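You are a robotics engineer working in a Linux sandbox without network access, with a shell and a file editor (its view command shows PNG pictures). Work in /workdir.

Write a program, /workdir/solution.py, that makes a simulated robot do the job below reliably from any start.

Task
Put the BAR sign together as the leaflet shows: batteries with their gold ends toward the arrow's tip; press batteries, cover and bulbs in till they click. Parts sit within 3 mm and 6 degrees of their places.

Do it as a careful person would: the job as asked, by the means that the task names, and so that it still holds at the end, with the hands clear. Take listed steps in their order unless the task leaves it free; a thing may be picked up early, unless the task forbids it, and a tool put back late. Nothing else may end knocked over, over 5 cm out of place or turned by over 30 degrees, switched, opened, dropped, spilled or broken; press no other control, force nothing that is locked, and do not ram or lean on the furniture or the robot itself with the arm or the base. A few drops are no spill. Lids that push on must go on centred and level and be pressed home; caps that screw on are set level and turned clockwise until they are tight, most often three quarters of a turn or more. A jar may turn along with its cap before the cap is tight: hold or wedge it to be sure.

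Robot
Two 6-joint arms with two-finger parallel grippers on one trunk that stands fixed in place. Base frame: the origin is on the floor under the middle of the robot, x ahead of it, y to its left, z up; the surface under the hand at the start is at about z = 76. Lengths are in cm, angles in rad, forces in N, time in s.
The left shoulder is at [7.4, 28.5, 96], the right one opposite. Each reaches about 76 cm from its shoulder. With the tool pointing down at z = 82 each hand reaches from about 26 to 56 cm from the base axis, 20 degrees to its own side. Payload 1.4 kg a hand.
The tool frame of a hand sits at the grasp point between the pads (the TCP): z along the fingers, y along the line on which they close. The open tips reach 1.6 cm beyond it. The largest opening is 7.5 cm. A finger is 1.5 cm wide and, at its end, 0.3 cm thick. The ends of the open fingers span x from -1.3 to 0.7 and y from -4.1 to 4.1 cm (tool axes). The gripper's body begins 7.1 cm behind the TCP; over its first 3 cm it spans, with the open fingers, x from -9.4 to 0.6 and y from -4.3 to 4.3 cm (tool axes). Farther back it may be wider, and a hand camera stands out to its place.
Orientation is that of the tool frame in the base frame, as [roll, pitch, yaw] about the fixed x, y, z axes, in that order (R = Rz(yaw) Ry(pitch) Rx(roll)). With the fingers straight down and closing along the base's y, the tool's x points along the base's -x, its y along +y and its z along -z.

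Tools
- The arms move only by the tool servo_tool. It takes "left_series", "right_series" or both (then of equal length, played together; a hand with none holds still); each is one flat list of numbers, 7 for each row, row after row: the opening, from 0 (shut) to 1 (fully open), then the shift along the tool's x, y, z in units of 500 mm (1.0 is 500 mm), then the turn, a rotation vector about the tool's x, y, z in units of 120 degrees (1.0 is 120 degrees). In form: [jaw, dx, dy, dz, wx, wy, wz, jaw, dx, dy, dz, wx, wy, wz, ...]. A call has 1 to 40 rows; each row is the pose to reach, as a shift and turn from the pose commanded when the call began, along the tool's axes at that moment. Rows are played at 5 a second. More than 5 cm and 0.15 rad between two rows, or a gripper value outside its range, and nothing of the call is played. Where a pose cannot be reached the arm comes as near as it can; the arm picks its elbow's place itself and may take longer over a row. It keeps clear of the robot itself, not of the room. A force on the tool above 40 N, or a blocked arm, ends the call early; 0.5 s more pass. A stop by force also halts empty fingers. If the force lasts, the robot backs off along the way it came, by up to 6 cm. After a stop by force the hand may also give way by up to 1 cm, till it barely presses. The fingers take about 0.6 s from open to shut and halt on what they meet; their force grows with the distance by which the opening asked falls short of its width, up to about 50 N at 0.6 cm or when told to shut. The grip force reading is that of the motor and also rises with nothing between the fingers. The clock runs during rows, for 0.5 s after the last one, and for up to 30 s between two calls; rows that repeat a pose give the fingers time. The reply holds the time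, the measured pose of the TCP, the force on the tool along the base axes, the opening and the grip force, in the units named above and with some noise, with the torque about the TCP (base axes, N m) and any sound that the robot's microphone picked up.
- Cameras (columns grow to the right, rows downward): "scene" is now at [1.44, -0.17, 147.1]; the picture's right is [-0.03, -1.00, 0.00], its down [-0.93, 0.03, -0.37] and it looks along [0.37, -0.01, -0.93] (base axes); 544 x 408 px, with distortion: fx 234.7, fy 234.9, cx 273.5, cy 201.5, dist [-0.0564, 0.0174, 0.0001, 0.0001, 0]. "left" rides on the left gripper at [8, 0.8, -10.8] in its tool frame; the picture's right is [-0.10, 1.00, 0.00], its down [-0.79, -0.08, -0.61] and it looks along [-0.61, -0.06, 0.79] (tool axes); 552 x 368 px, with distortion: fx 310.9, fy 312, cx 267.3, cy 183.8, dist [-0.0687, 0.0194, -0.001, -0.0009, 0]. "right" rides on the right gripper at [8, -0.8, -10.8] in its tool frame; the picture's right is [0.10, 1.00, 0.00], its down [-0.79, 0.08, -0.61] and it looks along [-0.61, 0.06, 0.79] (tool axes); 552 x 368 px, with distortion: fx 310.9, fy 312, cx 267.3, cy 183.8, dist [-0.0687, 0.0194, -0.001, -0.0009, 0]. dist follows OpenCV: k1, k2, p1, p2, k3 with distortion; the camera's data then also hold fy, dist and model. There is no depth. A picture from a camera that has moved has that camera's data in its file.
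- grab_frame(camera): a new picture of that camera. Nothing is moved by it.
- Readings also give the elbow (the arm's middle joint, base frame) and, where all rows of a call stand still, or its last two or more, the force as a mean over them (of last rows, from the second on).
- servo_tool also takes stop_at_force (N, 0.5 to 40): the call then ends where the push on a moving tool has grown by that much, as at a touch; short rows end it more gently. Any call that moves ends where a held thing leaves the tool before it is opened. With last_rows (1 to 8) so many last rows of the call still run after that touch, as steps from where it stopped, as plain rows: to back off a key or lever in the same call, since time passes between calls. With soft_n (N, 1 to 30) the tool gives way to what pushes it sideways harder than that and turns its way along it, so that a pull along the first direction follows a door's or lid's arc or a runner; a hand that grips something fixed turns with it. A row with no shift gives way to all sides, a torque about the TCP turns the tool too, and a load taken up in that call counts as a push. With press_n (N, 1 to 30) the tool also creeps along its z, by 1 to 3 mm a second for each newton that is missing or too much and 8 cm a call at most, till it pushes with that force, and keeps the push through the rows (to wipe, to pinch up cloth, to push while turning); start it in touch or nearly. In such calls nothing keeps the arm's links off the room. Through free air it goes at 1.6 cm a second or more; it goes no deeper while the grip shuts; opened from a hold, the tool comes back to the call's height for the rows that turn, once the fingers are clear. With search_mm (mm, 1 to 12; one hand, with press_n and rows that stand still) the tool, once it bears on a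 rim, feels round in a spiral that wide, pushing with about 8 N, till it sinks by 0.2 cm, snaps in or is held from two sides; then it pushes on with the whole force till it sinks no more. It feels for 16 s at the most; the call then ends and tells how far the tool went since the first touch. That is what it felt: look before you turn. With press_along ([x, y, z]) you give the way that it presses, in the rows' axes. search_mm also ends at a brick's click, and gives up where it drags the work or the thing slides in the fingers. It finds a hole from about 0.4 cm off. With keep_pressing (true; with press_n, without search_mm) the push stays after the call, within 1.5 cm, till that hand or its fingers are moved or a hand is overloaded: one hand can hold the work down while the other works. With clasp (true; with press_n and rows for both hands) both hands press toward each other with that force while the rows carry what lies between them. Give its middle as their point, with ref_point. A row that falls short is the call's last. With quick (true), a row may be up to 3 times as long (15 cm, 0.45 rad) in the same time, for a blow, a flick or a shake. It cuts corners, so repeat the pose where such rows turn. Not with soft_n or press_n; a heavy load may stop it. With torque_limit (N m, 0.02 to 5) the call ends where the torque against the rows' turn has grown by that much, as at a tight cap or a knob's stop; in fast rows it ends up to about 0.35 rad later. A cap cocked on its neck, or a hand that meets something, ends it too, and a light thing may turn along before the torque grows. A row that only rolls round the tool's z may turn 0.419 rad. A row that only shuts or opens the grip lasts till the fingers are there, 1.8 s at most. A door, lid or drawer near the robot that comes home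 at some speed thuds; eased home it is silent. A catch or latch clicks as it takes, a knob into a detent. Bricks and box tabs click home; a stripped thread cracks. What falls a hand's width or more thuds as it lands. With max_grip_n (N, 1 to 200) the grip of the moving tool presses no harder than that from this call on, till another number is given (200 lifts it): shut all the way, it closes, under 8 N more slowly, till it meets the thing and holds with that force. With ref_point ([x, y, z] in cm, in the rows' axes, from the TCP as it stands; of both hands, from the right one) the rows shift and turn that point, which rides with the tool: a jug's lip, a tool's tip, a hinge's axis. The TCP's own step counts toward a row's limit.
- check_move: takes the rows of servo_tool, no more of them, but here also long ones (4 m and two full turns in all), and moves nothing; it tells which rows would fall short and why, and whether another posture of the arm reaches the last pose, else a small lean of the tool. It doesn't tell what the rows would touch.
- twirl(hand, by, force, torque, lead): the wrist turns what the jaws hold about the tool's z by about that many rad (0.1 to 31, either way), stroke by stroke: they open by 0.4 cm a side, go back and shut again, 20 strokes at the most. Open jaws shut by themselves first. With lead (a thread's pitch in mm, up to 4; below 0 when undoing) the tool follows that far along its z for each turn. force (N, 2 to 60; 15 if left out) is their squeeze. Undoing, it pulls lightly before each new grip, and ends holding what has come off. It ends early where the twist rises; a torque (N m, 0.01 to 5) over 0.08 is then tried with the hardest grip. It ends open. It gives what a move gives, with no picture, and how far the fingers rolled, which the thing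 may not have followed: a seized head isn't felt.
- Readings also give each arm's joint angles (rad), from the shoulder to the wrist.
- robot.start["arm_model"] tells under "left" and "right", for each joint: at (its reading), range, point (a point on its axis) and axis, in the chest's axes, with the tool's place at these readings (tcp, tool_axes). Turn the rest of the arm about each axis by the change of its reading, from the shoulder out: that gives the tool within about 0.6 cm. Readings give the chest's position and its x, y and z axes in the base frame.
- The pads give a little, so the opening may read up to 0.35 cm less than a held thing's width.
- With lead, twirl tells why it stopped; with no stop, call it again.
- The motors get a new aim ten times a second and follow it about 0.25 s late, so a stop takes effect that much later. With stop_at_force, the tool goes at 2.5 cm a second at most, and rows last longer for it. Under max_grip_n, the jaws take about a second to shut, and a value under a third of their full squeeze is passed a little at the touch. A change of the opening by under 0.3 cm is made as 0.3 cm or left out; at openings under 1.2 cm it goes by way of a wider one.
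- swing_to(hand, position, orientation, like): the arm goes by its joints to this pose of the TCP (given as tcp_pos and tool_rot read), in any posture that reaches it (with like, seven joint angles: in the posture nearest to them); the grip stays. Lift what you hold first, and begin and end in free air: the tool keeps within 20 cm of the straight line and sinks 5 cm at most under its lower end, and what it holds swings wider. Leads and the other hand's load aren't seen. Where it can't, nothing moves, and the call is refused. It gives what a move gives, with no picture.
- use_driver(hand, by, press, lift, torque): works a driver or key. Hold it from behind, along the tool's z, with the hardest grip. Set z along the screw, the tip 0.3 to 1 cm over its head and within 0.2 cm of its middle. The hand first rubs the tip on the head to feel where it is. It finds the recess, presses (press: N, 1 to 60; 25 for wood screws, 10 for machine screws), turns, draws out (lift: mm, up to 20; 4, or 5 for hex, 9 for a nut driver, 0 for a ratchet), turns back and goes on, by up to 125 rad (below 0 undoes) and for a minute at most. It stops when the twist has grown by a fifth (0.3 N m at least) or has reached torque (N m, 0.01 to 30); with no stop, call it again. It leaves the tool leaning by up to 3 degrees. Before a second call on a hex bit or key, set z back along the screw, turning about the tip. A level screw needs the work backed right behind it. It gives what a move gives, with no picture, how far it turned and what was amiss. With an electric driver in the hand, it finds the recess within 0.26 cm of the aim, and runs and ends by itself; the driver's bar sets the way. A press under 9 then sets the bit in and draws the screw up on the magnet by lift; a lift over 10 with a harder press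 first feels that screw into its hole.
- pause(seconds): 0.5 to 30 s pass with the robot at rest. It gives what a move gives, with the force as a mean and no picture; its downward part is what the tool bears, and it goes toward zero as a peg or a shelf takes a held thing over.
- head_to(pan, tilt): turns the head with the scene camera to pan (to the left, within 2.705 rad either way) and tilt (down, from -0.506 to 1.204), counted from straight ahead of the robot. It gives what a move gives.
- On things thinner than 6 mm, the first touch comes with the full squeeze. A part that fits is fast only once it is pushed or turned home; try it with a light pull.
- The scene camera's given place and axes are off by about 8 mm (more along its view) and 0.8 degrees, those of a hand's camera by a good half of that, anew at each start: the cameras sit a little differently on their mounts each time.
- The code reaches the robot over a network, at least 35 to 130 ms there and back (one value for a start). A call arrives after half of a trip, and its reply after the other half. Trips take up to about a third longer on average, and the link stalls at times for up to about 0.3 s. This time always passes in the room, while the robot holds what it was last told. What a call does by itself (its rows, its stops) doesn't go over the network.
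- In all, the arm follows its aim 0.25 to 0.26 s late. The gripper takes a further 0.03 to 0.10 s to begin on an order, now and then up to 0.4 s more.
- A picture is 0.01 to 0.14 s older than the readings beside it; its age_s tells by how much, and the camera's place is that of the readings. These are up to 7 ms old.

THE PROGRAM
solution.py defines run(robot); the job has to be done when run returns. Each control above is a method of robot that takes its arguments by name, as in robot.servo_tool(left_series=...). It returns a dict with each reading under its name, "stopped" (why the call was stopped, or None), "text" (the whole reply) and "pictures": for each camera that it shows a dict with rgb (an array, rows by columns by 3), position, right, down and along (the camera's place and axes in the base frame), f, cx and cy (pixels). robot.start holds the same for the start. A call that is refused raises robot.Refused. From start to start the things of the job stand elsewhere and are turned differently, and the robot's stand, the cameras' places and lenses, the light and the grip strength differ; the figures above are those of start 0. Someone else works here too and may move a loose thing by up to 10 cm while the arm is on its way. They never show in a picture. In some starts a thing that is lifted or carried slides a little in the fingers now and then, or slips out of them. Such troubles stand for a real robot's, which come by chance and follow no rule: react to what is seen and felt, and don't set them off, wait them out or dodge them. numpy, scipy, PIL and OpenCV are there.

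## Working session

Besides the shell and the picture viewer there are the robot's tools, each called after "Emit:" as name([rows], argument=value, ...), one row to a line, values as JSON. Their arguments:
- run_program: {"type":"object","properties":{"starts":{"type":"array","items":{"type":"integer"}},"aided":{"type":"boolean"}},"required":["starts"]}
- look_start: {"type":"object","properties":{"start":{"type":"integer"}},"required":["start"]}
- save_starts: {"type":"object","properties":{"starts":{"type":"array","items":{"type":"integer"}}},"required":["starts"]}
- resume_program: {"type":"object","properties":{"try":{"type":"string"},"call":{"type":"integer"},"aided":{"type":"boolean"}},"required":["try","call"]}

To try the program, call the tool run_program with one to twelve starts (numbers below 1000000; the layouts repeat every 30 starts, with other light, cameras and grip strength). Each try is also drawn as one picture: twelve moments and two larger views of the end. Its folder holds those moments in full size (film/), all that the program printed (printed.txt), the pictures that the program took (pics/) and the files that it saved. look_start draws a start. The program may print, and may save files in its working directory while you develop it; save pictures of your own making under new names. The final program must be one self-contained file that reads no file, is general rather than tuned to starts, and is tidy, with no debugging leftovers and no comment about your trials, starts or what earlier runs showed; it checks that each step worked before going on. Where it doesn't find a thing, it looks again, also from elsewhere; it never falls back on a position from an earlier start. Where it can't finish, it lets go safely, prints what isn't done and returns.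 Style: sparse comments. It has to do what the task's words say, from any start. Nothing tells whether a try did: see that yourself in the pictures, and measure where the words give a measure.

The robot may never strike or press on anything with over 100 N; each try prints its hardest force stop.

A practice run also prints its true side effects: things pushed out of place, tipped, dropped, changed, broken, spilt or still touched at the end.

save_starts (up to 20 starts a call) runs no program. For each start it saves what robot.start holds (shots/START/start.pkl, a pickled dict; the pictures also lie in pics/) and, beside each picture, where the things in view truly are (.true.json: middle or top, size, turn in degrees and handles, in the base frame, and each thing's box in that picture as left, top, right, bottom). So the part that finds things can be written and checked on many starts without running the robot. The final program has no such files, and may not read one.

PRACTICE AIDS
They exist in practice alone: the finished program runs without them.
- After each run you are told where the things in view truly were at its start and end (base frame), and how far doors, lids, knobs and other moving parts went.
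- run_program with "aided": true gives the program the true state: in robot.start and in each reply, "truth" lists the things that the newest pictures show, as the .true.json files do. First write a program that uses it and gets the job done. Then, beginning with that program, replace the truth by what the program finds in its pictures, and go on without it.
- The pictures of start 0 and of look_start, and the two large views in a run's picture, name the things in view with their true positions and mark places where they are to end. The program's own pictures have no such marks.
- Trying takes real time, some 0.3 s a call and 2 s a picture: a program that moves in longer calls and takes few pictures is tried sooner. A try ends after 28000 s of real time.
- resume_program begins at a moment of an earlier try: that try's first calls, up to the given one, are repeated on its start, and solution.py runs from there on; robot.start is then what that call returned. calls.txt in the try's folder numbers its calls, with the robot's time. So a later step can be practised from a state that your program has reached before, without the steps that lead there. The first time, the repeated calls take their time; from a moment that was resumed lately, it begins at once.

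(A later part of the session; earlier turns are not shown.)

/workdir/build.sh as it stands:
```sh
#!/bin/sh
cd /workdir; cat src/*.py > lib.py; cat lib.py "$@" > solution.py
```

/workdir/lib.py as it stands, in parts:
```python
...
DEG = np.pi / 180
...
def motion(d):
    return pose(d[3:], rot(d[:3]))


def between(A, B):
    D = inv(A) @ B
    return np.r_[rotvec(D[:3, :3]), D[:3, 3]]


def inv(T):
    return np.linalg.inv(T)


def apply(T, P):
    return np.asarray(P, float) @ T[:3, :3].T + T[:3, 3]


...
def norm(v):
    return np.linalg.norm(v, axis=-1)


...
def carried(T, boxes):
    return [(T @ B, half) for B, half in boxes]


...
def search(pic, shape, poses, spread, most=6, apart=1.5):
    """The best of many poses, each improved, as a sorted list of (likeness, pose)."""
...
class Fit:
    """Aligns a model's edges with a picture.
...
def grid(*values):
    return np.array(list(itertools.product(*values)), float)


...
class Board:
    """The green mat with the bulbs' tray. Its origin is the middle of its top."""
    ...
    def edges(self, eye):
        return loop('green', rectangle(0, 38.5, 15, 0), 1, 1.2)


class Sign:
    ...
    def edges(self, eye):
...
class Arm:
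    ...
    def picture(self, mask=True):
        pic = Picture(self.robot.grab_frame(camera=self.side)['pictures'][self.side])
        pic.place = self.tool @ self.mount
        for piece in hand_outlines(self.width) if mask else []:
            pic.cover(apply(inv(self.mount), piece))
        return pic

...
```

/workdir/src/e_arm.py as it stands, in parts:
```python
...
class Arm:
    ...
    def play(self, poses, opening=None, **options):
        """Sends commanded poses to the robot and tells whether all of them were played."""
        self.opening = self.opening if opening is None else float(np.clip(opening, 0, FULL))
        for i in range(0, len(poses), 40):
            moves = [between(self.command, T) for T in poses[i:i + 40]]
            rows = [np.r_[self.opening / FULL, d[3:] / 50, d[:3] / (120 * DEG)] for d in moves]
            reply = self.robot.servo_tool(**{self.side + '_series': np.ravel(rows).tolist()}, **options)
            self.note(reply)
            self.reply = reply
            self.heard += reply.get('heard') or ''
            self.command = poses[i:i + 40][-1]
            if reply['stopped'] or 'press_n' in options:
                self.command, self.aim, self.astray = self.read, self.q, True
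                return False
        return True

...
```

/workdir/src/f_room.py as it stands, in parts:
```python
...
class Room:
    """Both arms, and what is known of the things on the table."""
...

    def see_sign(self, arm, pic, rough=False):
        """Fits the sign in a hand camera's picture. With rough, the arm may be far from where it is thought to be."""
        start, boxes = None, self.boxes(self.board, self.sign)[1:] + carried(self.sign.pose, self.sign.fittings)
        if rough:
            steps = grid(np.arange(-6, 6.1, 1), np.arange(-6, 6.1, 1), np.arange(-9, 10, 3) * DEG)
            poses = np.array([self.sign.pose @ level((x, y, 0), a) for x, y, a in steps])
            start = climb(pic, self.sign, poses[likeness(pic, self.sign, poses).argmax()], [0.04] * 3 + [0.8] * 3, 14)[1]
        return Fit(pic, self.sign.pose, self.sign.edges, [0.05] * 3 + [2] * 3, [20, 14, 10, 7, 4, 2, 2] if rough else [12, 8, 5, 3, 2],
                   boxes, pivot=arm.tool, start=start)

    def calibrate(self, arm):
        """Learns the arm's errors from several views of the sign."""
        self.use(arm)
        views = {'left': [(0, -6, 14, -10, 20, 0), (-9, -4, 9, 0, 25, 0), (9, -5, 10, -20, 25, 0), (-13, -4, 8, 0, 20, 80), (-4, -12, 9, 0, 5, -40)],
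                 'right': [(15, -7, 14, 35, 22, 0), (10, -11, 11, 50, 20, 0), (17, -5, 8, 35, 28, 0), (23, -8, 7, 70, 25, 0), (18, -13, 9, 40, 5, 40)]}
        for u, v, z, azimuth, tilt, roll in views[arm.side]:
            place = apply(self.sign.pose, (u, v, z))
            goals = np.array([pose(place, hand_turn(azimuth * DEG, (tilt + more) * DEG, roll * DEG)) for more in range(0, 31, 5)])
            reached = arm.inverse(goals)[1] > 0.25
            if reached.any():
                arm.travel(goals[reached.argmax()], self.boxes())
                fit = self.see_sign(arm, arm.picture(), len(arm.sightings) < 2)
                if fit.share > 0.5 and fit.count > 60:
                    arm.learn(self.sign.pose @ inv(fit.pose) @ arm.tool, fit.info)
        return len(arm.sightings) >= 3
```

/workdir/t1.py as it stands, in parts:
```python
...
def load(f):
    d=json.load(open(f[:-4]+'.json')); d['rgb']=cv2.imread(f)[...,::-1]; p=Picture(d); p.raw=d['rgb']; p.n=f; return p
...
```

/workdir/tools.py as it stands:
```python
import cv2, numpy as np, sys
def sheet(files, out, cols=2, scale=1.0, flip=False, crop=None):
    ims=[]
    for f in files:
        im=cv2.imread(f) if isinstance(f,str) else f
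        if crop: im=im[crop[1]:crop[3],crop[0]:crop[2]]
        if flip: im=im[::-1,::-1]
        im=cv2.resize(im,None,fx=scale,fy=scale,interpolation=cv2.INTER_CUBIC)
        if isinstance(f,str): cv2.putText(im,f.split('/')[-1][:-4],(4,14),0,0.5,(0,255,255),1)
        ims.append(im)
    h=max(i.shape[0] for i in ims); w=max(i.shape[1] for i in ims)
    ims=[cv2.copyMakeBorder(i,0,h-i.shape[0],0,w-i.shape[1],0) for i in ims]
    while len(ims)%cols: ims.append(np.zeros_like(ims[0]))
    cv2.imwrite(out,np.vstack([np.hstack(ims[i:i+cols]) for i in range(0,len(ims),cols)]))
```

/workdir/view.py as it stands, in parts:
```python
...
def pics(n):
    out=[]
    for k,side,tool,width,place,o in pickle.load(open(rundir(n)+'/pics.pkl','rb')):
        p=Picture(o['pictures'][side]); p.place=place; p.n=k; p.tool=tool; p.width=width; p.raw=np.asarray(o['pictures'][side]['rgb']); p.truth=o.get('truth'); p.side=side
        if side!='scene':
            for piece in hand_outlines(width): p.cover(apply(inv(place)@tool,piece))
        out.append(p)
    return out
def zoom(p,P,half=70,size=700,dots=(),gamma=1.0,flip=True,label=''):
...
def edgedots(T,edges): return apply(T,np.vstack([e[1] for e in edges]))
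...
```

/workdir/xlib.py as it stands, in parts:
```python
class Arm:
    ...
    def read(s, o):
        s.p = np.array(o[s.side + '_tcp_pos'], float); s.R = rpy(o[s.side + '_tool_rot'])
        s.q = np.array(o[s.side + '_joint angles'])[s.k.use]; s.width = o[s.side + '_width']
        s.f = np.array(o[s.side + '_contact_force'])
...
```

Emit:
run_program(starts=[1,5,8,13,14,18,11,4], aided=true)

```text
start 1: the program ran to its end; ended at 72 s after 42 calls; force stops 0; side effects: none; picture: runs/016_start1/film.png
truly, at the start (base frame, cm): cream letter tile middle [64.0, -18.9, 78.2], turned -102.0 degrees; yellow letter tile middle [72.0, -14.2, 78.2], turned 94.0 degrees; teal letter tile middle [63.6, -32.8, 78.2], turned 106.0 degrees; yellow globe bulb middle [48.9, -16.5, 79.9], turned -90.0 degrees; yellow globe bulb middle [54.7, -16.5, 79.9], turned -90.0 degrees; white globe bulb middle [48.9, -28.5, 79.9], turned -90.0 degrees; white globe bulb middle [54.7, -28.5, 79.9], turned -90.0 degrees; yellow globe bulb middle [54.7, -22.5, 79.9], turned -90.0 degrees; yellow globe bulb middle [54.7, -34.5, 79.9], turned -90.0 degrees; white globe bulb middle [48.9, -34.5, 79.9], turned -90.0 degrees; yellow globe bulb middle [48.9, -22.5, 79.9], turned -90.0 degrees; battery middle [42.7, 15.1, 76.7], turned -28.0 degrees; battery middle [45.5, 30.6, 77.9], turned 145.0 degrees; battery cover middle [76.8, -33.9, 77.9], turned 85.0 degrees; blunt pencil middle [47.5, -60.1, 76.4], turned -91.0 degrees; blunt pencil middle [49.7, -60.1, 76.4], turned -90.0 degrees
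truly, at the end (base frame, cm): cream letter tile middle [64.0, -18.9, 78.2], turned -102.0 degrees; yellow letter tile middle [72.0, -14.2, 78.2], turned 94.0 degrees; teal letter tile middle [63.6, -32.8, 78.2], turned 106.0 degrees; yellow globe bulb middle [48.9, -16.5, 79.9], turned -90.0 degrees; yellow globe bulb middle [54.7, -16.5, 79.9], turned -90.0 degrees; white globe bulb middle [48.9, -28.5, 79.9], turned -90.0 degrees; white globe bulb middle [54.7, -28.5, 79.9], turned -90.0 degrees; yellow globe bulb middle [54.7, -22.5, 79.9], turned -90.0 degrees; yellow globe bulb middle [54.7, -34.5, 79.9], turned -90.0 degrees; white globe bulb middle [48.9, -34.5, 79.9], turned -90.0 degrees; yellow globe bulb middle [48.9, -22.5, 79.9], turned -90.0 degrees; battery middle [42.7, 15.1, 76.7], turned -28.0 degrees; battery middle [45.5, 30.6, 77.9], turned 145.0 degrees; battery cover middle [76.8, -33.9, 77.9], turned 85.0 degrees; green project board middle [60.5, -0.5, 77.5], turned -90.0 degrees; coin tube rack middle [79.5, -20.0, 80.4], slid to -0.0 (shut 0.0, open 4.0)
truly, parts that move: coin tube rack slides from 0 (shut) to 40 (open) mm: -0 at the start, -0 to -0 on the way, -0 at the end; coin sorter crank turns from 0 (shut) to 360 (open) degrees: -0 at the start, -0 to -0 on the way, -0 at the end

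start 5: the program ran to its end; ended at 76 s after 43 calls; force stops 0; side effects: none; picture: runs/016_start5/film.png
truly, at the start (base frame, cm): cream letter tile middle [71.3, -33.0, 78.2], turned -177.0 degrees; yellow letter tile middle [62.3, -27.9, 78.2], turned 156.0 degrees; teal letter tile middle [61.7, -45.0, 78.2], turned -90.0 degrees; yellow globe bulb middle [48.9, -26.5, 79.9], turned -90.0 degrees; yellow globe bulb middle [54.7, -26.5, 79.9], turned -90.0 degrees; white globe bulb middle [48.9, -38.5, 79.9], turned -90.0 degrees; white globe bulb middle [54.7, -38.5, 79.9], turned -90.0 degrees; yellow globe bulb middle [54.7, -32.5, 79.9], turned -90.0 degrees; yellow globe bulb middle [54.7, -44.5, 79.9], turned -90.0 degrees; white globe bulb middle [48.9, -44.5, 79.9], turned -90.0 degrees; yellow globe bulb middle [48.9, -32.5, 79.9], turned -90.0 degrees; battery middle [48.7, 12.0, 77.9], turned -90.0 degrees; battery middle [43.3, 17.5, 76.7], turned 85.0 degrees; battery cover middle [70.1, -49.5, 78.1], turned -4.0 degrees; arrow sign middle [61.0, 9.9, 78.8], turned -90.0 degrees; green project board middle [60.5, -10.5, 77.5], turned -90.0 degrees
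truly, at the end (base frame, cm): cream letter tile middle [71.3, -33.0, 78.2], turned -177.0 degrees; yellow letter tile middle [62.3, -27.9, 78.2], turned 156.0 degrees; teal letter tile middle [61.7, -45.0, 78.2], turned -90.0 degrees; yellow globe bulb middle [48.9, -26.5, 79.9], turned -90.0 degrees; yellow globe bulb middle [54.7, -26.5, 79.9], turned -90.0 degrees; white globe bulb middle [48.9, -38.5, 79.9], turned -90.0 degrees; white globe bulb middle [54.7, -38.5, 79.9], turned -90.0 degrees; yellow globe bulb middle [54.7, -32.5, 79.9], turned -90.0 degrees; yellow globe bulb middle [54.7, -44.5, 79.9], turned -90.0 degrees; white globe bulb middle [48.9, -44.5, 79.9], turned -90.0 degrees; yellow globe bulb middle [48.9, -32.5, 79.9], turned -90.0 degrees; battery middle [48.7, 12.0, 77.9], turned -90.0 degrees; battery middle [43.3, 17.5, 76.7], turned 85.0 degrees; battery cover middle [70.1, -49.5, 78.1], turned -4.0 degrees; green project board middle [60.5, -10.5, 77.5], turned -90.0 degrees; teal t-shirt middle [34.1, 63.9, 79.1], its own corners (two of the hem, then the upper outer ends) [[30.9, 62.8, 76.9], [33.5, 62.1, 76.1], [39.9, 55.3, 76.1], [31.4, 73.9, 76.2]], the middle of its top edge [38.5, 65.6, 76.2], 21% lying open
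truly, parts that move: coin tube rack slides from 0 (shut) to 40 (open) mm: -0 at the start, -0 to -0 on the way, -0 at the end

start 8: the program ran to its end; ended at 76 s after 42 calls; force stops 0; side effects: none; picture: runs/016_start8/film.png
truly, at the start (base frame, cm): cream letter tile middle [71.5, -25.9, 78.2], turned 61.0 degrees; yellow letter tile middle [62.3, -30.5, 78.2], turned -82.0 degrees; teal letter tile middle [65.2, -49.8, 78.0], turned 27.0 degrees; yellow globe bulb middle [48.9, -26.5, 79.9], turned -90.0 degrees; yellow globe bulb middle [54.7, -26.5, 79.9], turned -90.0 degrees; white globe bulb middle [48.9, -38.5, 79.9], turned -90.0 degrees; white globe bulb middle [54.7, -38.5, 79.9], turned -90.0 degrees; yellow globe bulb middle [54.7, -32.5, 79.9], turned -90.0 degrees; yellow globe bulb middle [54.7, -44.5, 79.9], turned -90.0 degrees; white globe bulb middle [48.9, -44.5, 79.9], turned -90.0 degrees; yellow globe bulb middle [48.9, -32.5, 79.9], turned -90.0 degrees; battery middle [43.4, 12.4, 77.3], turned -154.0 degrees; battery middle [39.7, 21.7, 76.7], turned 122.0 degrees; battery cover middle [76.4, -44.4, 78.0], turned 85.0 degrees; blunt pencil middle [47.5, -70.1, 76.4], turned -91.0 degrees; blunt pencil middle [49.7, -70.1, 76.4], turned -90.0 degrees
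truly, at the end (base frame, cm): cream letter tile middle [71.5, -25.9, 78.2], turned 61.0 degrees; yellow letter tile middle [62.3, -30.5, 78.2], turned -82.0 degrees; teal letter tile middle [65.2, -49.8, 78.0], turned 27.0 degrees; yellow globe bulb middle [48.9, -26.5, 79.9], turned -90.0 degrees; yellow globe bulb middle [54.7, -26.5, 79.9], turned -90.0 degrees; white globe bulb middle [48.9, -38.5, 79.9], turned -90.0 degrees; white globe bulb middle [54.7, -38.5, 79.9], turned -90.0 degrees; yellow globe bulb middle [54.7, -32.5, 79.9], turned -90.0 degrees; yellow globe bulb middle [54.7, -44.5, 79.9], turned -90.0 degrees; white globe bulb middle [48.9, -44.5, 79.9], turned -90.0 degrees; yellow globe bulb middle [48.9, -32.5, 79.9], turned -90.0 degrees; battery middle [43.4, 12.4, 77.3], turned -154.0 degrees; battery middle [39.7, 21.7, 76.7], turned 122.0 degrees; battery cover middle [76.4, -44.4, 78.0], turned 85.0 degrees; green project board middle [60.5, -10.5, 77.5], turned -90.0 degrees; teal t-shirt middle [34.1, 63.9, 79.1], its own corners (two of the hem, then the upper outer ends) [[30.9, 62.8, 76.9], [33.5, 62.1, 76.1], [39.9, 55.3, 76.1], [31.4, 73.9, 76.2]], the middle of its top edge [38.5, 65.6, 76.2], 21% lying open
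truly, parts that move: coin tube rack slides from 0 (shut) to 40 (open) mm: -0 at the start, -0 to -0 on the way, -0 at the end; coin sorter crank turns from 0 (shut) to 360 (open) degrees: -0 at the start, -0 to -0 on the way, -0 at the end

start 13: the program ran to its end; ended at 42 s after 21 calls; force stops 0; side effects: none; picture: runs/016_start13/film.png
truly, at the start (base frame, cm): cream letter tile middle [58.8, -19.8, 78.2], turned 132.0 degrees; yellow letter tile middle [67.2, -31.0, 78.2], turned -88.0 degrees; teal letter tile middle [46.0, -44.9, 77.9], turned 90.0 degrees; yellow globe bulb middle [43.9, -21.5, 79.9], turned -90.0 degrees; yellow globe bulb middle [49.7, -21.5, 79.9], turned -90.0 degrees; white globe bulb middle [43.9, -33.5, 79.9], turned -90.0 degrees; white globe bulb middle [49.7, -33.5, 79.9], turned -90.0 degrees; yellow globe bulb middle [49.7, -27.5, 79.9], turned -90.0 degrees; yellow globe bulb middle [49.7, -39.5, 79.9], turned -90.0 degrees; white globe bulb middle [43.9, -39.5, 79.9], turned -90.0 degrees; yellow globe bulb middle [43.9, -27.5, 79.9], turned -90.0 degrees; battery middle [41.9, 12.0, 77.9], turned -108.0 degrees; battery middle [37.9, 28.1, 76.7], turned -129.0 degrees; battery cover middle [65.0, -41.2, 78.2], turned -6.0 degrees; blunt pencil middle [42.5, -65.1, 76.4], turned -91.0 degrees; blunt pencil middle [44.7, -65.1, 76.4], turned -90.0 degrees
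truly, at the end (base frame, cm): cream letter tile middle [58.8, -19.8, 78.2], turned 132.0 degrees; yellow letter tile middle [67.2, -31.0, 78.2], turned -88.0 degrees; teal letter tile middle [46.0, -44.9, 77.9], turned 90.0 degrees; yellow globe bulb middle [43.9, -21.5, 79.9], turned -90.0 degrees; yellow globe bulb middle [49.7, -21.5, 79.9], turned -90.0 degrees; white globe bulb middle [43.9, -33.5, 79.9], turned -90.0 degrees; white globe bulb middle [49.7, -33.5, 79.9], turned -90.0 degrees; yellow globe bulb middle [49.7, -27.5, 79.9], turned -90.0 degrees; yellow globe bulb middle [49.7, -39.5, 79.9], turned -90.0 degrees; white globe bulb middle [43.9, -39.5, 79.9], turned -90.0 degrees; yellow globe bulb middle [43.9, -27.5, 79.9], turned -90.0 degrees; battery middle [41.9, 12.0, 77.9], turned -108.0 degrees; battery middle [37.9, 28.1, 76.7], turned -129.0 degrees; battery cover middle [65.0, -41.2, 78.2], turned -6.0 degrees; teal t-shirt middle [29.1, 68.9, 79.1], its own corners (two of the hem, then the upper outer ends) [[25.9, 67.8, 76.9], [28.5, 67.1, 76.1], [34.9, 60.3, 76.1], [26.4, 78.9, 76.2]], the middle of its top edge [33.5, 70.6, 76.2], 21% lying open; blunt pencil middle [42.5, -65.1, 76.4], turned -91.0 degrees
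EXC e "solution.py", line 963, in call
    o = f(**kw)
           ~~~~~~~~~~~~^^
Refused: 1.0013333333333334 is not a number from 0 to 1

start 14: the program ran to its end; ended at 76 s after 43 calls; force stops 0; side effects: none; picture: runs/016_start14/film.png
truly, at the start (base frame, cm): cream letter tile middle [60.8, -34.2, 78.2], turned 110.0 degrees; yellow letter tile middle [60.5, -24.7, 78.2], turned 66.0 degrees; teal letter tile middle [55.8, -50.1, 77.9], turned -101.0 degrees; yellow globe bulb middle [48.9, -26.5, 79.9], turned -90.0 degrees; yellow globe bulb middle [54.7, -26.5, 79.9], turned -90.0 degrees; white globe bulb middle [48.9, -38.5, 79.9], turned -90.0 degrees; white globe bulb middle [54.7, -38.5, 79.9], turned -90.0 degrees; yellow globe bulb middle [54.7, -32.5, 79.9], turned -90.0 degrees; yellow globe bulb middle [54.7, -44.5, 79.9], turned -90.0 degrees; white globe bulb middle [48.9, -44.5, 79.9], turned -90.0 degrees; yellow globe bulb middle [48.9, -32.5, 79.9], turned -90.0 degrees; battery middle [42.7, 8.6, 76.7], turned -146.0 degrees; battery middle [43.0, 15.4, 76.7], turned 47.0 degrees; battery cover middle [71.3, -42.0, 78.2], turned -90.0 degrees; blunt pencil middle [47.5, -70.1, 76.4], turned -91.0 degrees; blunt pencil middle [49.7, -70.1, 76.4], turned -90.0 degrees
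truly, at the end (base frame, cm): cream letter tile middle [60.8, -34.2, 78.2], turned 110.0 degrees; yellow letter tile middle [60.5, -24.7, 78.2], turned 66.0 degrees; teal letter tile middle [55.8, -50.1, 77.9], turned -101.0 degrees; yellow globe bulb middle [48.9, -26.5, 79.9], turned -90.0 degrees; yellow globe bulb middle [54.7, -26.5, 79.9], turned -90.0 degrees; white globe bulb middle [48.9, -38.5, 79.9], turned -90.0 degrees; white globe bulb middle [54.7, -38.5, 79.9], turned -90.0 degrees; yellow globe bulb middle [54.7, -32.5, 79.9], turned -90.0 degrees; yellow globe bulb middle [54.7, -44.5, 79.9], turned -90.0 degrees; white globe bulb middle [48.9, -44.5, 79.9], turned -90.0 degrees; yellow globe bulb middle [48.9, -32.5, 79.9], turned -90.0 degrees; battery middle [42.7, 8.6, 76.7], turned -146.0 degrees; battery middle [43.0, 15.4, 76.7], turned 47.0 degrees; battery cover middle [71.3, -42.0, 78.2], turned -90.0 degrees; green project board middle [60.5, -10.5, 77.5], turned -90.0 degrees; teal t-shirt middle [34.1, 63.9, 79.1], its own corners (two of the hem, then the upper outer ends) [[30.9, 62.8, 76.9], [33.5, 62.1, 76.1], [39.9, 55.3, 76.1], [31.4, 73.9, 76.2]], the middle of its top edge [38.5, 65.6, 76.2], 21% lying open
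truly, parts that move: coin tube rack slides from 0 (shut) to 40 (open) mm: -0 at the start, -0 to -0 on the way, -0 at the end; coin sorter crank turns from 0 (shut) to 360 (open) degrees: -0 at the start, -0 to -0 on the way, -0 at the end

start 18: the program ran to its end; ended at 74 s after 42 calls; force stops 0; side effects: none; picture: runs/016_start18/film.png
truly, at the start (base frame, cm): cream letter tile middle [62.1, -37.7, 78.2], turned -129.0 degrees; yellow letter tile middle [69.6, -18.8, 78.2], turned -175.0 degrees; teal letter tile middle [60.7, -19.5, 78.2], turned 144.0 degrees; yellow globe bulb middle [48.9, -16.5, 79.9], turned -90.0 degrees; yellow globe bulb middle [54.7, -16.5, 79.9], turned -90.0 degrees; white globe bulb middle [48.9, -28.5, 79.9], turned -90.0 degrees; white globe bulb middle [54.7, -28.5, 79.9], turned -90.0 degrees; yellow globe bulb middle [54.7, -22.5, 79.9], turned -90.0 degrees; yellow globe bulb middle [54.7, -34.5, 79.9], turned -90.0 degrees; white globe bulb middle [48.9, -34.5, 79.9], turned -90.0 degrees; yellow globe bulb middle [48.9, -22.5, 79.9], turned -90.0 degrees; battery middle [41.7, 18.7, 76.7], turned -138.0 degrees; battery middle [37.4, 36.7, 76.7], turned 61.0 degrees; battery cover middle [76.2, -33.4, 78.1], turned -59.0 degrees; blunt pencil middle [47.5, -60.1, 76.4], turned -91.0 degrees; blunt pencil middle [49.7, -60.1, 76.4], turned -90.0 degrees
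truly, at the end (base frame, cm): cream letter tile middle [62.1, -37.7, 78.2], turned -129.0 degrees; yellow letter tile middle [69.6, -18.8, 78.2], turned -175.0 degrees; teal letter tile middle [60.7, -19.5, 78.2], turned 144.0 degrees; yellow globe bulb middle [48.9, -16.5, 79.9], turned -90.0 degrees; yellow globe bulb middle [54.7, -16.5, 79.9], turned -90.0 degrees; white globe bulb middle [48.9, -28.5, 79.9], turned -90.0 degrees; white globe bulb middle [54.7, -28.5, 79.9], turned -90.0 degrees; yellow globe bulb middle [54.7, -22.5, 79.9], turned -90.0 degrees; yellow globe bulb middle [54.7, -34.5, 79.9], turned -90.0 degrees; white globe bulb middle [48.9, -34.5, 79.9], turned -90.0 degrees; yellow globe bulb middle [48.9, -22.5, 79.9], turned -90.0 degrees; battery middle [41.7, 18.7, 76.7], turned -138.0 degrees; battery middle [37.4, 36.7, 76.7], turned 61.0 degrees; green project board middle [60.5, -0.5, 77.5], turned -90.0 degrees; coin tube rack middle [79.5, -20.0, 80.4], slid to -0.0 (shut 0.0, open 4.0); coin sorter middle [84.0, -20.0, 85.0], turned -90.0 degrees
truly, parts that move: coin tube rack slides from 0 (shut) to 40 (open) mm: -0 at the start, -0 to -0 on the way, -0 at the end; coin sorter crank turns from 0 (shut) to 360 (open) degrees: -0 at the start, -0 to -0 on the way, -0 at the end

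start 11: the program ran to its end; ended at 36 s after 21 calls; force stops 0; side effects: none; picture: runs/016_start11/film.png
truly, at the start (base frame, cm): cream letter tile middle [60.6, -32.2, 78.2], turned -66.0 degrees; yellow letter tile middle [70.8, -17.4, 78.2], turned -7.0 degrees; teal letter tile middle [62.6, -40.3, 77.9], turned -20.0 degrees; yellow globe bulb middle [48.9, -16.5, 79.9], turned -90.0 degrees; yellow globe bulb middle [54.7, -16.5, 79.9], turned -90.0 degrees; white globe bulb middle [48.9, -28.5, 79.9], turned -90.0 degrees; white globe bulb middle [54.7, -28.5, 79.9], turned -90.0 degrees; yellow globe bulb middle [54.7, -22.5, 79.9], turned -90.0 degrees; yellow globe bulb middle [54.7, -34.5, 79.9], turned -90.0 degrees; white globe bulb middle [48.9, -34.5, 79.9], turned -90.0 degrees; yellow globe bulb middle [48.9, -22.5, 79.9], turned -90.0 degrees; battery middle [41.8, 23.4, 76.7], turned -139.0 degrees; battery middle [40.6, 28.1, 76.7], turned 50.0 degrees; battery cover middle [69.9, -26.8, 78.2], turned -17.0 degrees; blunt pencil middle [47.5, -60.1, 76.4], turned -91.0 degrees; blunt pencil middle [49.7, -60.1, 76.4], turned -90.0 degrees
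truly, at the end (base frame, cm): cream letter tile middle [60.6, -32.2, 78.2], turned -66.0 degrees; yellow letter tile middle [70.8, -17.4, 78.2], turned -7.0 degrees; teal letter tile middle [62.6, -40.3, 77.9], turned -20.0 degrees; yellow globe bulb middle [48.9, -16.5, 79.9], turned -90.0 degrees; yellow globe bulb middle [54.7, -16.5, 79.9], turned -90.0 degrees; white globe bulb middle [48.9, -28.5, 79.9], turned -90.0 degrees; white globe bulb middle [54.7, -28.5, 79.9], turned -90.0 degrees; yellow globe bulb middle [54.7, -22.5, 79.9], turned -90.0 degrees; yellow globe bulb middle [54.7, -34.5, 79.9], turned -90.0 degrees; white globe bulb middle [48.9, -34.5, 79.9], turned -90.0 degrees; yellow globe bulb middle [48.9, -22.5, 79.9], turned -90.0 degrees; battery middle [41.8, 23.4, 76.7], turned -139.0 degrees; battery middle [40.6, 28.1, 76.7], turned 50.0 degrees; battery cover middle [69.9, -26.8, 78.2], turned -17.0 degrees; blunt pencil middle [47.5, -60.1, 76.4], turned -91.0 degrees; blunt pencil middle [49.7, -60.1, 76.4], turned -90.0 degrees
EXC e "solution.py", line 963, in call
    o = f(**kw)
           ~~~~~~~~~~~~^^
Refused: 1.0013333333333334 is not a number from 0 to 1

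start 4: the program ran to its end; ended at 74 s after 43 calls; force stops 0; side effects: none; picture: runs/016_start4/film.png
truly, at the start (base frame, cm): cream letter tile middle [57.1, -20.1, 78.2], turned -66.0 degrees; yellow letter tile middle [58.2, -30.6, 78.2], turned 88.0 degrees; teal letter tile middle [57.5, -43.5, 78.2], turned 173.0 degrees; yellow globe bulb middle [43.9, -21.5, 79.9], turned -90.0 degrees; yellow globe bulb middle [49.7, -21.5, 79.9], turned -90.0 degrees; white globe bulb middle [43.9, -33.5, 79.9], turned -90.0 degrees; white globe bulb middle [49.7, -33.5, 79.9], turned -90.0 degrees; yellow globe bulb middle [49.7, -27.5, 79.9], turned -90.0 degrees; yellow globe bulb middle [49.7, -39.5, 79.9], turned -90.0 degrees; white globe bulb middle [43.9, -39.5, 79.9], turned -90.0 degrees; yellow globe bulb middle [43.9, -27.5, 79.9], turned -90.0 degrees; battery middle [42.2, 10.6, 77.9], turned -99.0 degrees; battery middle [40.7, 29.3, 77.9], turned -168.0 degrees; battery cover middle [71.0, -39.7, 78.2], turned 59.0 degrees; blunt pencil middle [42.5, -65.1, 76.4], turned -91.0 degrees; arrow sign middle [56.0, 14.9, 78.8], turned -90.0 degrees
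truly, at the end (base frame, cm): cream letter tile middle [57.1, -20.1, 78.2], turned -66.0 degrees; yellow letter tile middle [58.2, -30.6, 78.2], turned 88.0 degrees; teal letter tile middle [57.5, -43.5, 78.2], turned 173.0 degrees; yellow globe bulb middle [43.9, -21.5, 79.9], turned -90.0 degrees; yellow globe bulb middle [49.7, -21.5, 79.9], turned -90.0 degrees; white globe bulb middle [43.9, -33.5, 79.9], turned -90.0 degrees; white globe bulb middle [49.7, -33.5, 79.9], turned -90.0 degrees; yellow globe bulb middle [49.7, -27.5, 79.9], turned -90.0 degrees; yellow globe bulb middle [49.7, -39.5, 79.9], turned -90.0 degrees; white globe bulb middle [43.9, -39.5, 79.9], turned -90.0 degrees; yellow globe bulb middle [43.9, -27.5, 79.9], turned -90.0 degrees; battery middle [42.2, 10.6, 77.9], turned -99.0 degrees; battery middle [40.7, 29.3, 77.9], turned -168.0 degrees; green project board middle [55.5, -5.5, 77.5], turned -90.0 degrees; teal t-shirt middle [29.1, 68.9, 79.1], its own corners (two of the hem, then the upper outer ends) [[25.9, 67.8, 76.9], [28.5, 67.2, 76.1], [34.9, 60.3, 76.1], [26.4, 78.9, 76.2]], the middle of its top edge [33.4, 70.6, 76.2], 21% lying open; coin tube rack middle [74.5, -25.0, 80.4], slid to -0.0 (shut 0.0, open 4.0)
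truly, parts that move: coin tube rack slides from 0 (shut) to 40 (open) mm: -0 at the start, -0 to -0 on the way, -0 at the end; coin sorter crank turns from 0 (shut) to 360 (open) degrees: -0 at the start, -0 to -0 on the way, -0 at the end
```

```bash
cd /workdir; for d in runs/016_*; do echo $d; cat $d/out.txt | cut -c1-170; done | head -70
```

```text
runs/016_start1
mount [True, True]
board [60.31  0.78 77.2 ] -90.04583064615521 [60.5 -0.5 77.2] sign [-20.46   0.54   0.  ] [ 0.   0.  -0.5]
  sight 7 [54.84 21.2  91.08] 455 0.95 miss [-0.31 -1.19  0.08] [-0.33 -0.6  -0.18] sd [0.01 0.02 0.01]
  sight 9 [57.05 30.63 86.41] 357 0.95 miss [ 0.09  0.01 -0.01] [-0.23 -0.01  0.17] sd [0.01 0.01 0.01]
  sight 11 [55.77 12.34 86.89] 308 0.95 miss [-0.02  0.04 -0.04] [ 0.32  0.06 -0.15] sd [0.01 0.01 0.01]
  sight 13 [57.14 34.5  85.08] 288 0.97 miss [ 0.1   0.02 -0.09] [-0.22  0.36  0.16] sd [0.01 0.01 0.02]
  sight 15 [48.89 25.29 86.5 ] 295 0.93 miss [ 0.14 -0.1   0.04] [-0.04  0.21  0.08] sd [0.02 0.02 0.02]
left True
  sight 22 [53.4   6.54 91.08] 132 0.26 miss [-1.85  1.44 -0.38] [ 7.24 -3.15  3.4 ] sd [0.03 0.05 0.06]
  sight 24 [49.58 11.24 87.8 ] 123 0.24 miss [-2.18  0.48  0.18] [ 5.81 -1.03  5.21] sd [0.03 0.04 0.05]
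  sight 26 [55.68  4.33 85.3 ] 76 0.17 miss [ 1.45  1.79 -2.73] [ 1.57  1.28 -0.31] sd [0.03 0.05 0.06]
  sight 28 [52.7  -1.6  84.26] 141 0.33 miss [-4.1  -0.15  0.05] [-5.09  2.8   6.9 ] sd [0.15 0.06 0.18]
  sight 30 [47.64  3.27 85.52] 67 0.18 miss [ 5.54 -2.    0.58] [-3.03 -0.52  4.64] sd [0.09 0.08 0.11]
right False
KEEP arms 42
runs/016_start11
mount [True, True]
board [60.9   1.05 77.2 ] -89.97232539596482 [60.5 -0.5 77.2] sign [-20.42   0.8    0.  ] [ 0.    0.   -0.54]
  sight 7 [55.64 21.44 91.32] 372 0.96 miss [ 0.53 -1.55  0.15] [-0.16  3.02 -3.13] sd [0.02 0.02 0.01]
  sight 9 [57.87 30.5  86.02] 318 0.98 miss [-0.15 -0.02  0.14] [-0.09 -0.04 -0.1 ] sd [0.01 0.01 0.01]
  sight 11 [56.55 12.51 86.92] 304 0.95 miss [-0.16  0.11 -0.03] [ 0.03 -0.17 -0.13] sd [0.01 0.01 0.02]
  sight 13 [57.64 34.63 84.97] 226 0.95 miss [0.1  0.04 0.08] [-0.19  0.15  0.09] sd [0.01 0.02 0.02]
  sight 15 [49.6  25.59 86.13] 291 0.98 miss [ 0.08 -0.03 -0.08] [-0.07  0.2  -0.06] sd [0.02 0.02 0.02]
left True
Traceback (most recent call last):
  File "solution.py", line 1009, in run
    try: main(spy)
         ~~~~^^^^^
  File "solution.py", line 1067, in main
    print('right', room.calibrate(R))
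                   ~~~~~~~~~~~~~~^^^
  File "solution.py", line 947, in calibrate
    arm.travel(goals[reached.argmax()], self.boxes())
    ~~~~~~~~~~^^^^^^^^^^^^^^^^^^^^^^^^^^^^^^^^^^^^^^^
  File "solution.py", line 830, in travel
    if not self.follow(best[1][1:], opening) and self.reply['stopped']:
           ~~~~~~~~~~~^^^^^^^^^^^^^^^^^^^^^^
  File "solution.py", line 775, in follow
    done = self.play(rows + rows[-1:], opening, **options)
  File "solution.py", line 737, in play
    reply = self.robot.servo_tool(**{self.side + '_series': np.ravel(rows).tolist()}, **options)
  File "solution.py", line 963, in call
    o = f(**kw)
Refused: 1.0013333333333334 is not a number from 0 to 1
runs/016_start13
mount [True, True]
board [56.89 -4.77 77.2 ] -89.22761467136478 [55.5 -5.5 77.2] sign [-20.61   0.7    0.  ] [ 0.    0.   -0.29]
  sight 7 [51.48 15.75 91.05] 437 0.96 miss [ 1.08 -0.99 -0.33] [-0.13 -0.26 -1.09] sd [0.01 0.02 0.01]
  sight 9 [53.27 24.83 86.31] 385 0.95 miss [-0.03 -0.06  0.07] [-0.17  0.06  0.08] sd [0.01 0.01 0.01]
  sight 11 [52.24  6.92 86.98] 319 0.94 miss [ 0.12 -0.16 -0.19] [ 0.25 -0.11 -0.02] sd [0.01 0.01 0.02]
  sight 13 [53.24 28.83 85.29] 232 0.95 miss [ 0.09  0.08 -0.03] [-0.18 -0.23  0.02] sd [0.01 0.02 0.02]
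  sight 15 [45.17 19.77 86.04] 314 0.97 miss [ 0.09 -0.08 -0.08] [-0.35  0.    0.19] sd [0.02 0.02 0.02]
left True
Traceback (most recent call last):
  File "solution.py", line 1009, in run
    try: main(spy)
         ~~~~^^^^^
  File "solution.py", line 1067, in main
    print('right', room.calibrate(R))
                   ~~~~~~~~~~~~~~^^^
  File "solution.py", line 947, in calibrate
    arm.travel(goals[reached.argmax()], self.boxes())
    ~~~~~~~~~~^^^^^^^^^^^^^^^^^^^^^^^^^^^^^^^^^^^^^^^
  File "solution.py", line 830, in travel
```

```bash
cd /workdir && sed -i 's/self.opening = self.opening if opening is None else float(np.clip(opening, 0, FULL))/self.opening = float(np.clip(self.opening if opening is None else opening, 0, FULL))/' src/e_arm.py && ./build.sh; for d in runs/016_start{14,18,4,5,8}; do echo $d; grep -A7 "^left" $d/out.txt | cut -c1-105; done; cat >> view.py <<'E'
def rundir(n): return glob.glob(f'/workdir/runs/{n:03d}_*')[0] if isinstance(n,int) else '/workdir/runs/%03d_start%d'%n
E
python3 -c "
from view import *
P=pics((16,1)); B,S,W,T=pickle.load(open(rundir((16,1))+'/world.pkl','rb'))
s=Sign()
ims=[zoom(p,(276,184),276,600,[(edgedots(S,s.edges(apply(inv(S),p.place[:3,3]))),(0,255,255))])[100:500] for p in P if p.n in (22,24,26,28)]
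sheet(ims,'v/a.png',2)"
```

```text
runs/016_start14
left True
  sight 23 [53.39 -5.03 91.2 ] 300 0.93 miss [-0.45 -0.35  0.4 ] [-1.03  0.64  1.76] sd [0.02 0.03 0.05]
  sight 25 [49.49 -0.17 88.12] 442 0.92 miss [-0.04  0.1  -0.06] [-0.01 -0.1  -0.12] sd [0.01 0.02 0.02]
  sight 27 [55.38 -7.43 85.22] 313 0.94 miss [-0.22  0.12  0.12] [-0.21 -0.09 -0.09] sd [0.02 0.02 0.03]
  sight 29 [ 52.32 -13.32  84.18] 351 0.84 miss [ 0.12 -0.06  0.03] [-0.04  0.2  -0.02] sd [0.05 0.04 0.0
  sight 31 [47.18 -8.37 86.09] 235 0.95 miss [ 0.12  0.1  -0.06] [-0.13  0.18 -0.14] sd [0.04 0.03 0.04]
right True
KEEP arms 43
runs/016_start18
left True
  sight 22 [53.32  4.94 91.23] 426 0.9 miss [-0.49  0.03  0.15] [-1.72 -0.54  3.44] sd [0.01 0.02 0.03]
  sight 24 [49.43  9.81 88.19] 442 0.92 miss [ 0.06  0.05 -0.04] [-0.15  0.14  0.06] sd [0.01 0.02 0.02]
  sight 26 [55.39  2.6  85.09] 337 0.92 miss [-0.12  0.04  0.08] [-0.05 -0.03  0.  ] sd [0.02 0.02 0.03]
  sight 28 [52.28 -3.39 84.2 ] 346 0.83 miss [ 0.13 -0.06  0.04] [-0.11  0.4  -0.12] sd [0.05 0.04 0.08]
  sight 30 [47.6   1.57 85.99] 351 0.91 miss [-0.06 -0.08 -0.08] [-0.02 -0.11  0.03] sd [0.03 0.02 0.04]
right True
KEEP arms 42
runs/016_start4
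left True
  sight 23 [50.6  -1.33 91.15] 360 0.94 miss [0.91 1.54 0.12] [-1.77  3.89  2.39] sd [0.02 0.02 0.03]
  sight 25 [46.51  3.46 88.2 ] 321 0.94 miss [-0.13 -0.15  0.14] [-0.17  0.12  0.07] sd [0.01 0.02 0.03]
  sight 27 [52.67 -3.52 85.07] 219 0.94 miss [-0.24 -0.17  0.32] [-0.1   0.12  0.18] sd [0.03 0.02 0.05]
  sight 29 [49.39 -9.63 84.1 ] 333 0.8 miss [ 0.16 -0.12  0.02] [-0.12  0.23 -0.07] sd [0.06 0.04 0.08]
  sight 31 [44.26 -4.6  85.95] 245 0.92 miss [-0.02 -0.08 -0.04] [-0.12  0.19  0.03] sd [0.04 0.03 0.04]
right True
KEEP arms 43
runs/016_start5
left True
  sight 23 [54.28 -6.47 91.05] 355 0.96 miss [-0.04  1.24  0.17] [-1.04  2.42  0.12] sd [0.02 0.02 0.03]
  sight 25 [50.48 -1.74 87.88] 414 0.91 miss [-0.32 -0.1   0.08] [-0.33 -0.12 -0.1 ] sd [0.01 0.02 0.03]
  sight 27 [56.72 -8.62 85.12] 207 0.96 miss [-0.16 -0.04  0.4 ] [-0.23  0.13  0.1 ] sd [0.03 0.02 0.04]
  sight 29 [ 53.44 -14.59  84.16] 347 0.85 miss [ 0.29 -0.02  0.18] [-0.52  0.43  0.04] sd [0.05 0.04 0.0
  sight 31 [48.55 -9.56 86.04] 301 0.9 miss [-0.03 -0.01  0.01] [-0.2   0.21  0.04] sd [0.04 0.03 0.04]
right True
KEEP arms 43
runs/016_start8
left True
  sight 22 [52.88 -4.64 91.21] 353 0.9 miss [-1.1  -0.27  0.24] [-0.39 -1.89  0.42] sd [0.02 0.03 0.04]
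  sight 24 [48.89  0.14 88.01] 426 0.9 miss [ 0.03  0.1  -0.04] [-0.03 -0.02  0.01] sd [0.01 0.02 0.03]
  sight 26 [54.89 -7.   85.23] 316 0.86 miss [-0.1   0.03 -0.  ] [-0.13 -0.14  0.07] sd [0.01 0.02 0.03]
  sight 28 [ 51.65 -12.91  84.24] 321 0.78 miss [ 0.07  0.03 -0.07] [ 0.21  0.14 -0.15] sd [0.05 0.04 0.0
  sight 30 [46.78 -7.96 86.22] 209 0.93 miss [ 0.05  0.05 -0.07] [-0.11  0.09 -0.15] sd [0.04 0.03 0.05]
right True
KEEP arms 42
```

View /workdir/v/a.png

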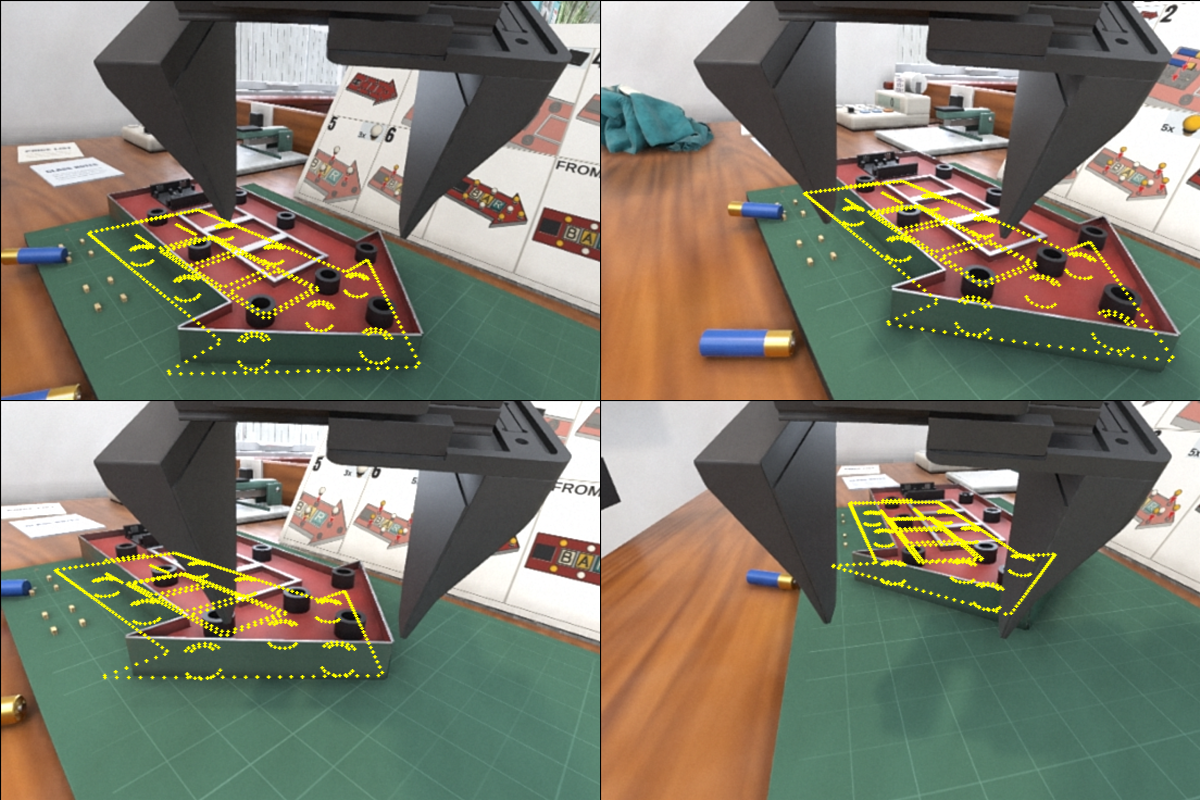

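```bash
cd /workdir && python3 - <<'E'
s=open('src/f_room.py').read()
a=s.index("    def see_sign"); b=s.index("    def calibrate")
s=s[:a]+'''    def fit_sign(self, arm, pic, rough=False):
        """Fits the sign in a hand camera's picture. With rough, the arm may be far from where it is thought to be."""
        sign, starts = self.sign, [None]
        boxes = self.boxes(self.board, sign)[1:] + carried(sign.pose, sign.fittings)
        if rough:
            turns = np.arange(-14, 15, 1.75) * DEG
            steps = grid(turns, turns, (-0.07, 0, 0.07), [0], [0], (-2, 0, 2))
            poses = pic.place @ np.array([motion(d) for d in steps]) @ inv(pic.place) @ sign.pose
            starts = [T for _, T in search(pic, sign, poses, [0.03] * 3 + [0.6] * 3, 5, 1.2)]
        for start in starts:
            for reaches in ([12, 8, 5, 3, 2], [24, 18, 14, 10, 7, 4, 2, 2]):
                fit = Fit(pic, sign.pose, sign.edges, [0.05] * 3 + [2] * 3, reaches, boxes, pivot=arm.tool, start=start)
                if fit.share > 0.62 and fit.count > 50:
                    return fit
        return None

'''+s[b:]
s=s.replace("""                fit = self.see_sign(arm, arm.picture(), len(arm.sightings) < 2)
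                if fit.share > 0.5 and fit.count > 60:""","""                pic = arm.picture()
                fit = (arm.sightings and self.fit_sign(arm, pic)) or self.fit_sign(arm, pic, rough=True)
                if fit:""")
open('src/f_room.py','w').write(s)
E
./build.sh; cat > t2.py <<'E'
from view import *
import time,types
rng=np.random.default_rng(1)
for st in (1,5,8,13,14,18,11,4):
    P=pics((16,st)); B,S,W,T=pickle.load(open(rundir((16,st))+'/world.pkl','rb'))
    room=Room.__new__(Room); room.board,room.sign,room.parts=Board(),Sign(),[]; room.board.pose=B; room.sign.pose=S
    for side in ('left','right'):
        Q=[p for p in P if p.side==side][:2]
        for p in Q:
            arm=types.SimpleNamespace(tool=p.tool); t=time.time()
            f=room.fit_sign(arm,p,True)
            if f is None: print(st,side,p.n,'FAIL'); continue
            tool=S@inv(f.pose)@p.tool; mount=inv(p.tool)@p.place; ok=0
            for k in range(8):
                arm.tool=tool@motion(rng.normal(size=6)*np.r_[[.05]*3,[1.2]*3]); p.place=arm.tool@mount
                g=room.fit_sign(arm,p,True)
                if g: 
                    e=norm(between(S@inv(g.pose)@arm.tool,tool)[3:]); ok+=e<.1
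                    if e>.1: print('wrong',e,g.share)
            print(st,side,p.n,round(f.share,2),ok,'/8',round((time.time()-t)/9,1),end=' | ')
    print()
E
python3 t2.py
```

```text
1 left 7 0.95 8 /8 0.2 | 1 left 9 0.95 8 /8 0.2 | 1 right 22 0.91 8 /8 0.2 | 1 right 24 0.86 8 /8 0.2 | 
5 left 8 0.93 8 /8 0.2 | 5 left 10 0.97 8 /8 0.2 | 5 right 23 0.96 8 /8 0.2 | 5 right 25 0.9 8 /8 0.2 | 
8 left 7 0.95 8 /8 0.2 | 8 left 9 0.96 8 /8 0.2 | 8 right 22 0.91 8 /8 0.2 | 8 right 24 0.91 8 /8 0.2 | 
13 left 7 0.96 8 /8 0.2 | 13 left 9 0.95 8 /8 0.2 | 
14 left 8 0.94 8 /8 0.2 | 14 left 10 0.95 8 /8 0.2 | 14 right 23 0.93 8 /8 0.2 | 14 right 25 0.92 8 /8 0.2 | 
18 left 7 0.96 8 /8 0.2 | 18 left 9 0.96 8 /8 0.2 | 18 right 22 0.9 8 /8 0.2 | 18 right 24 0.92 8 /8 0.2 | 
11 left 7 0.96 8 /8 0.2 | 11 left 9 0.98 8 /8 0.2 | 
4 left 8 0.95 8 /8 0.2 | wrong 0.4512987687127942 0.6603325415676959
4 left 10 0.94 7 /8 0.2 | 4 right 23 0.95 8 /8 0.2 | 4 right 25 0.94 8 /8 0.2 | 
```

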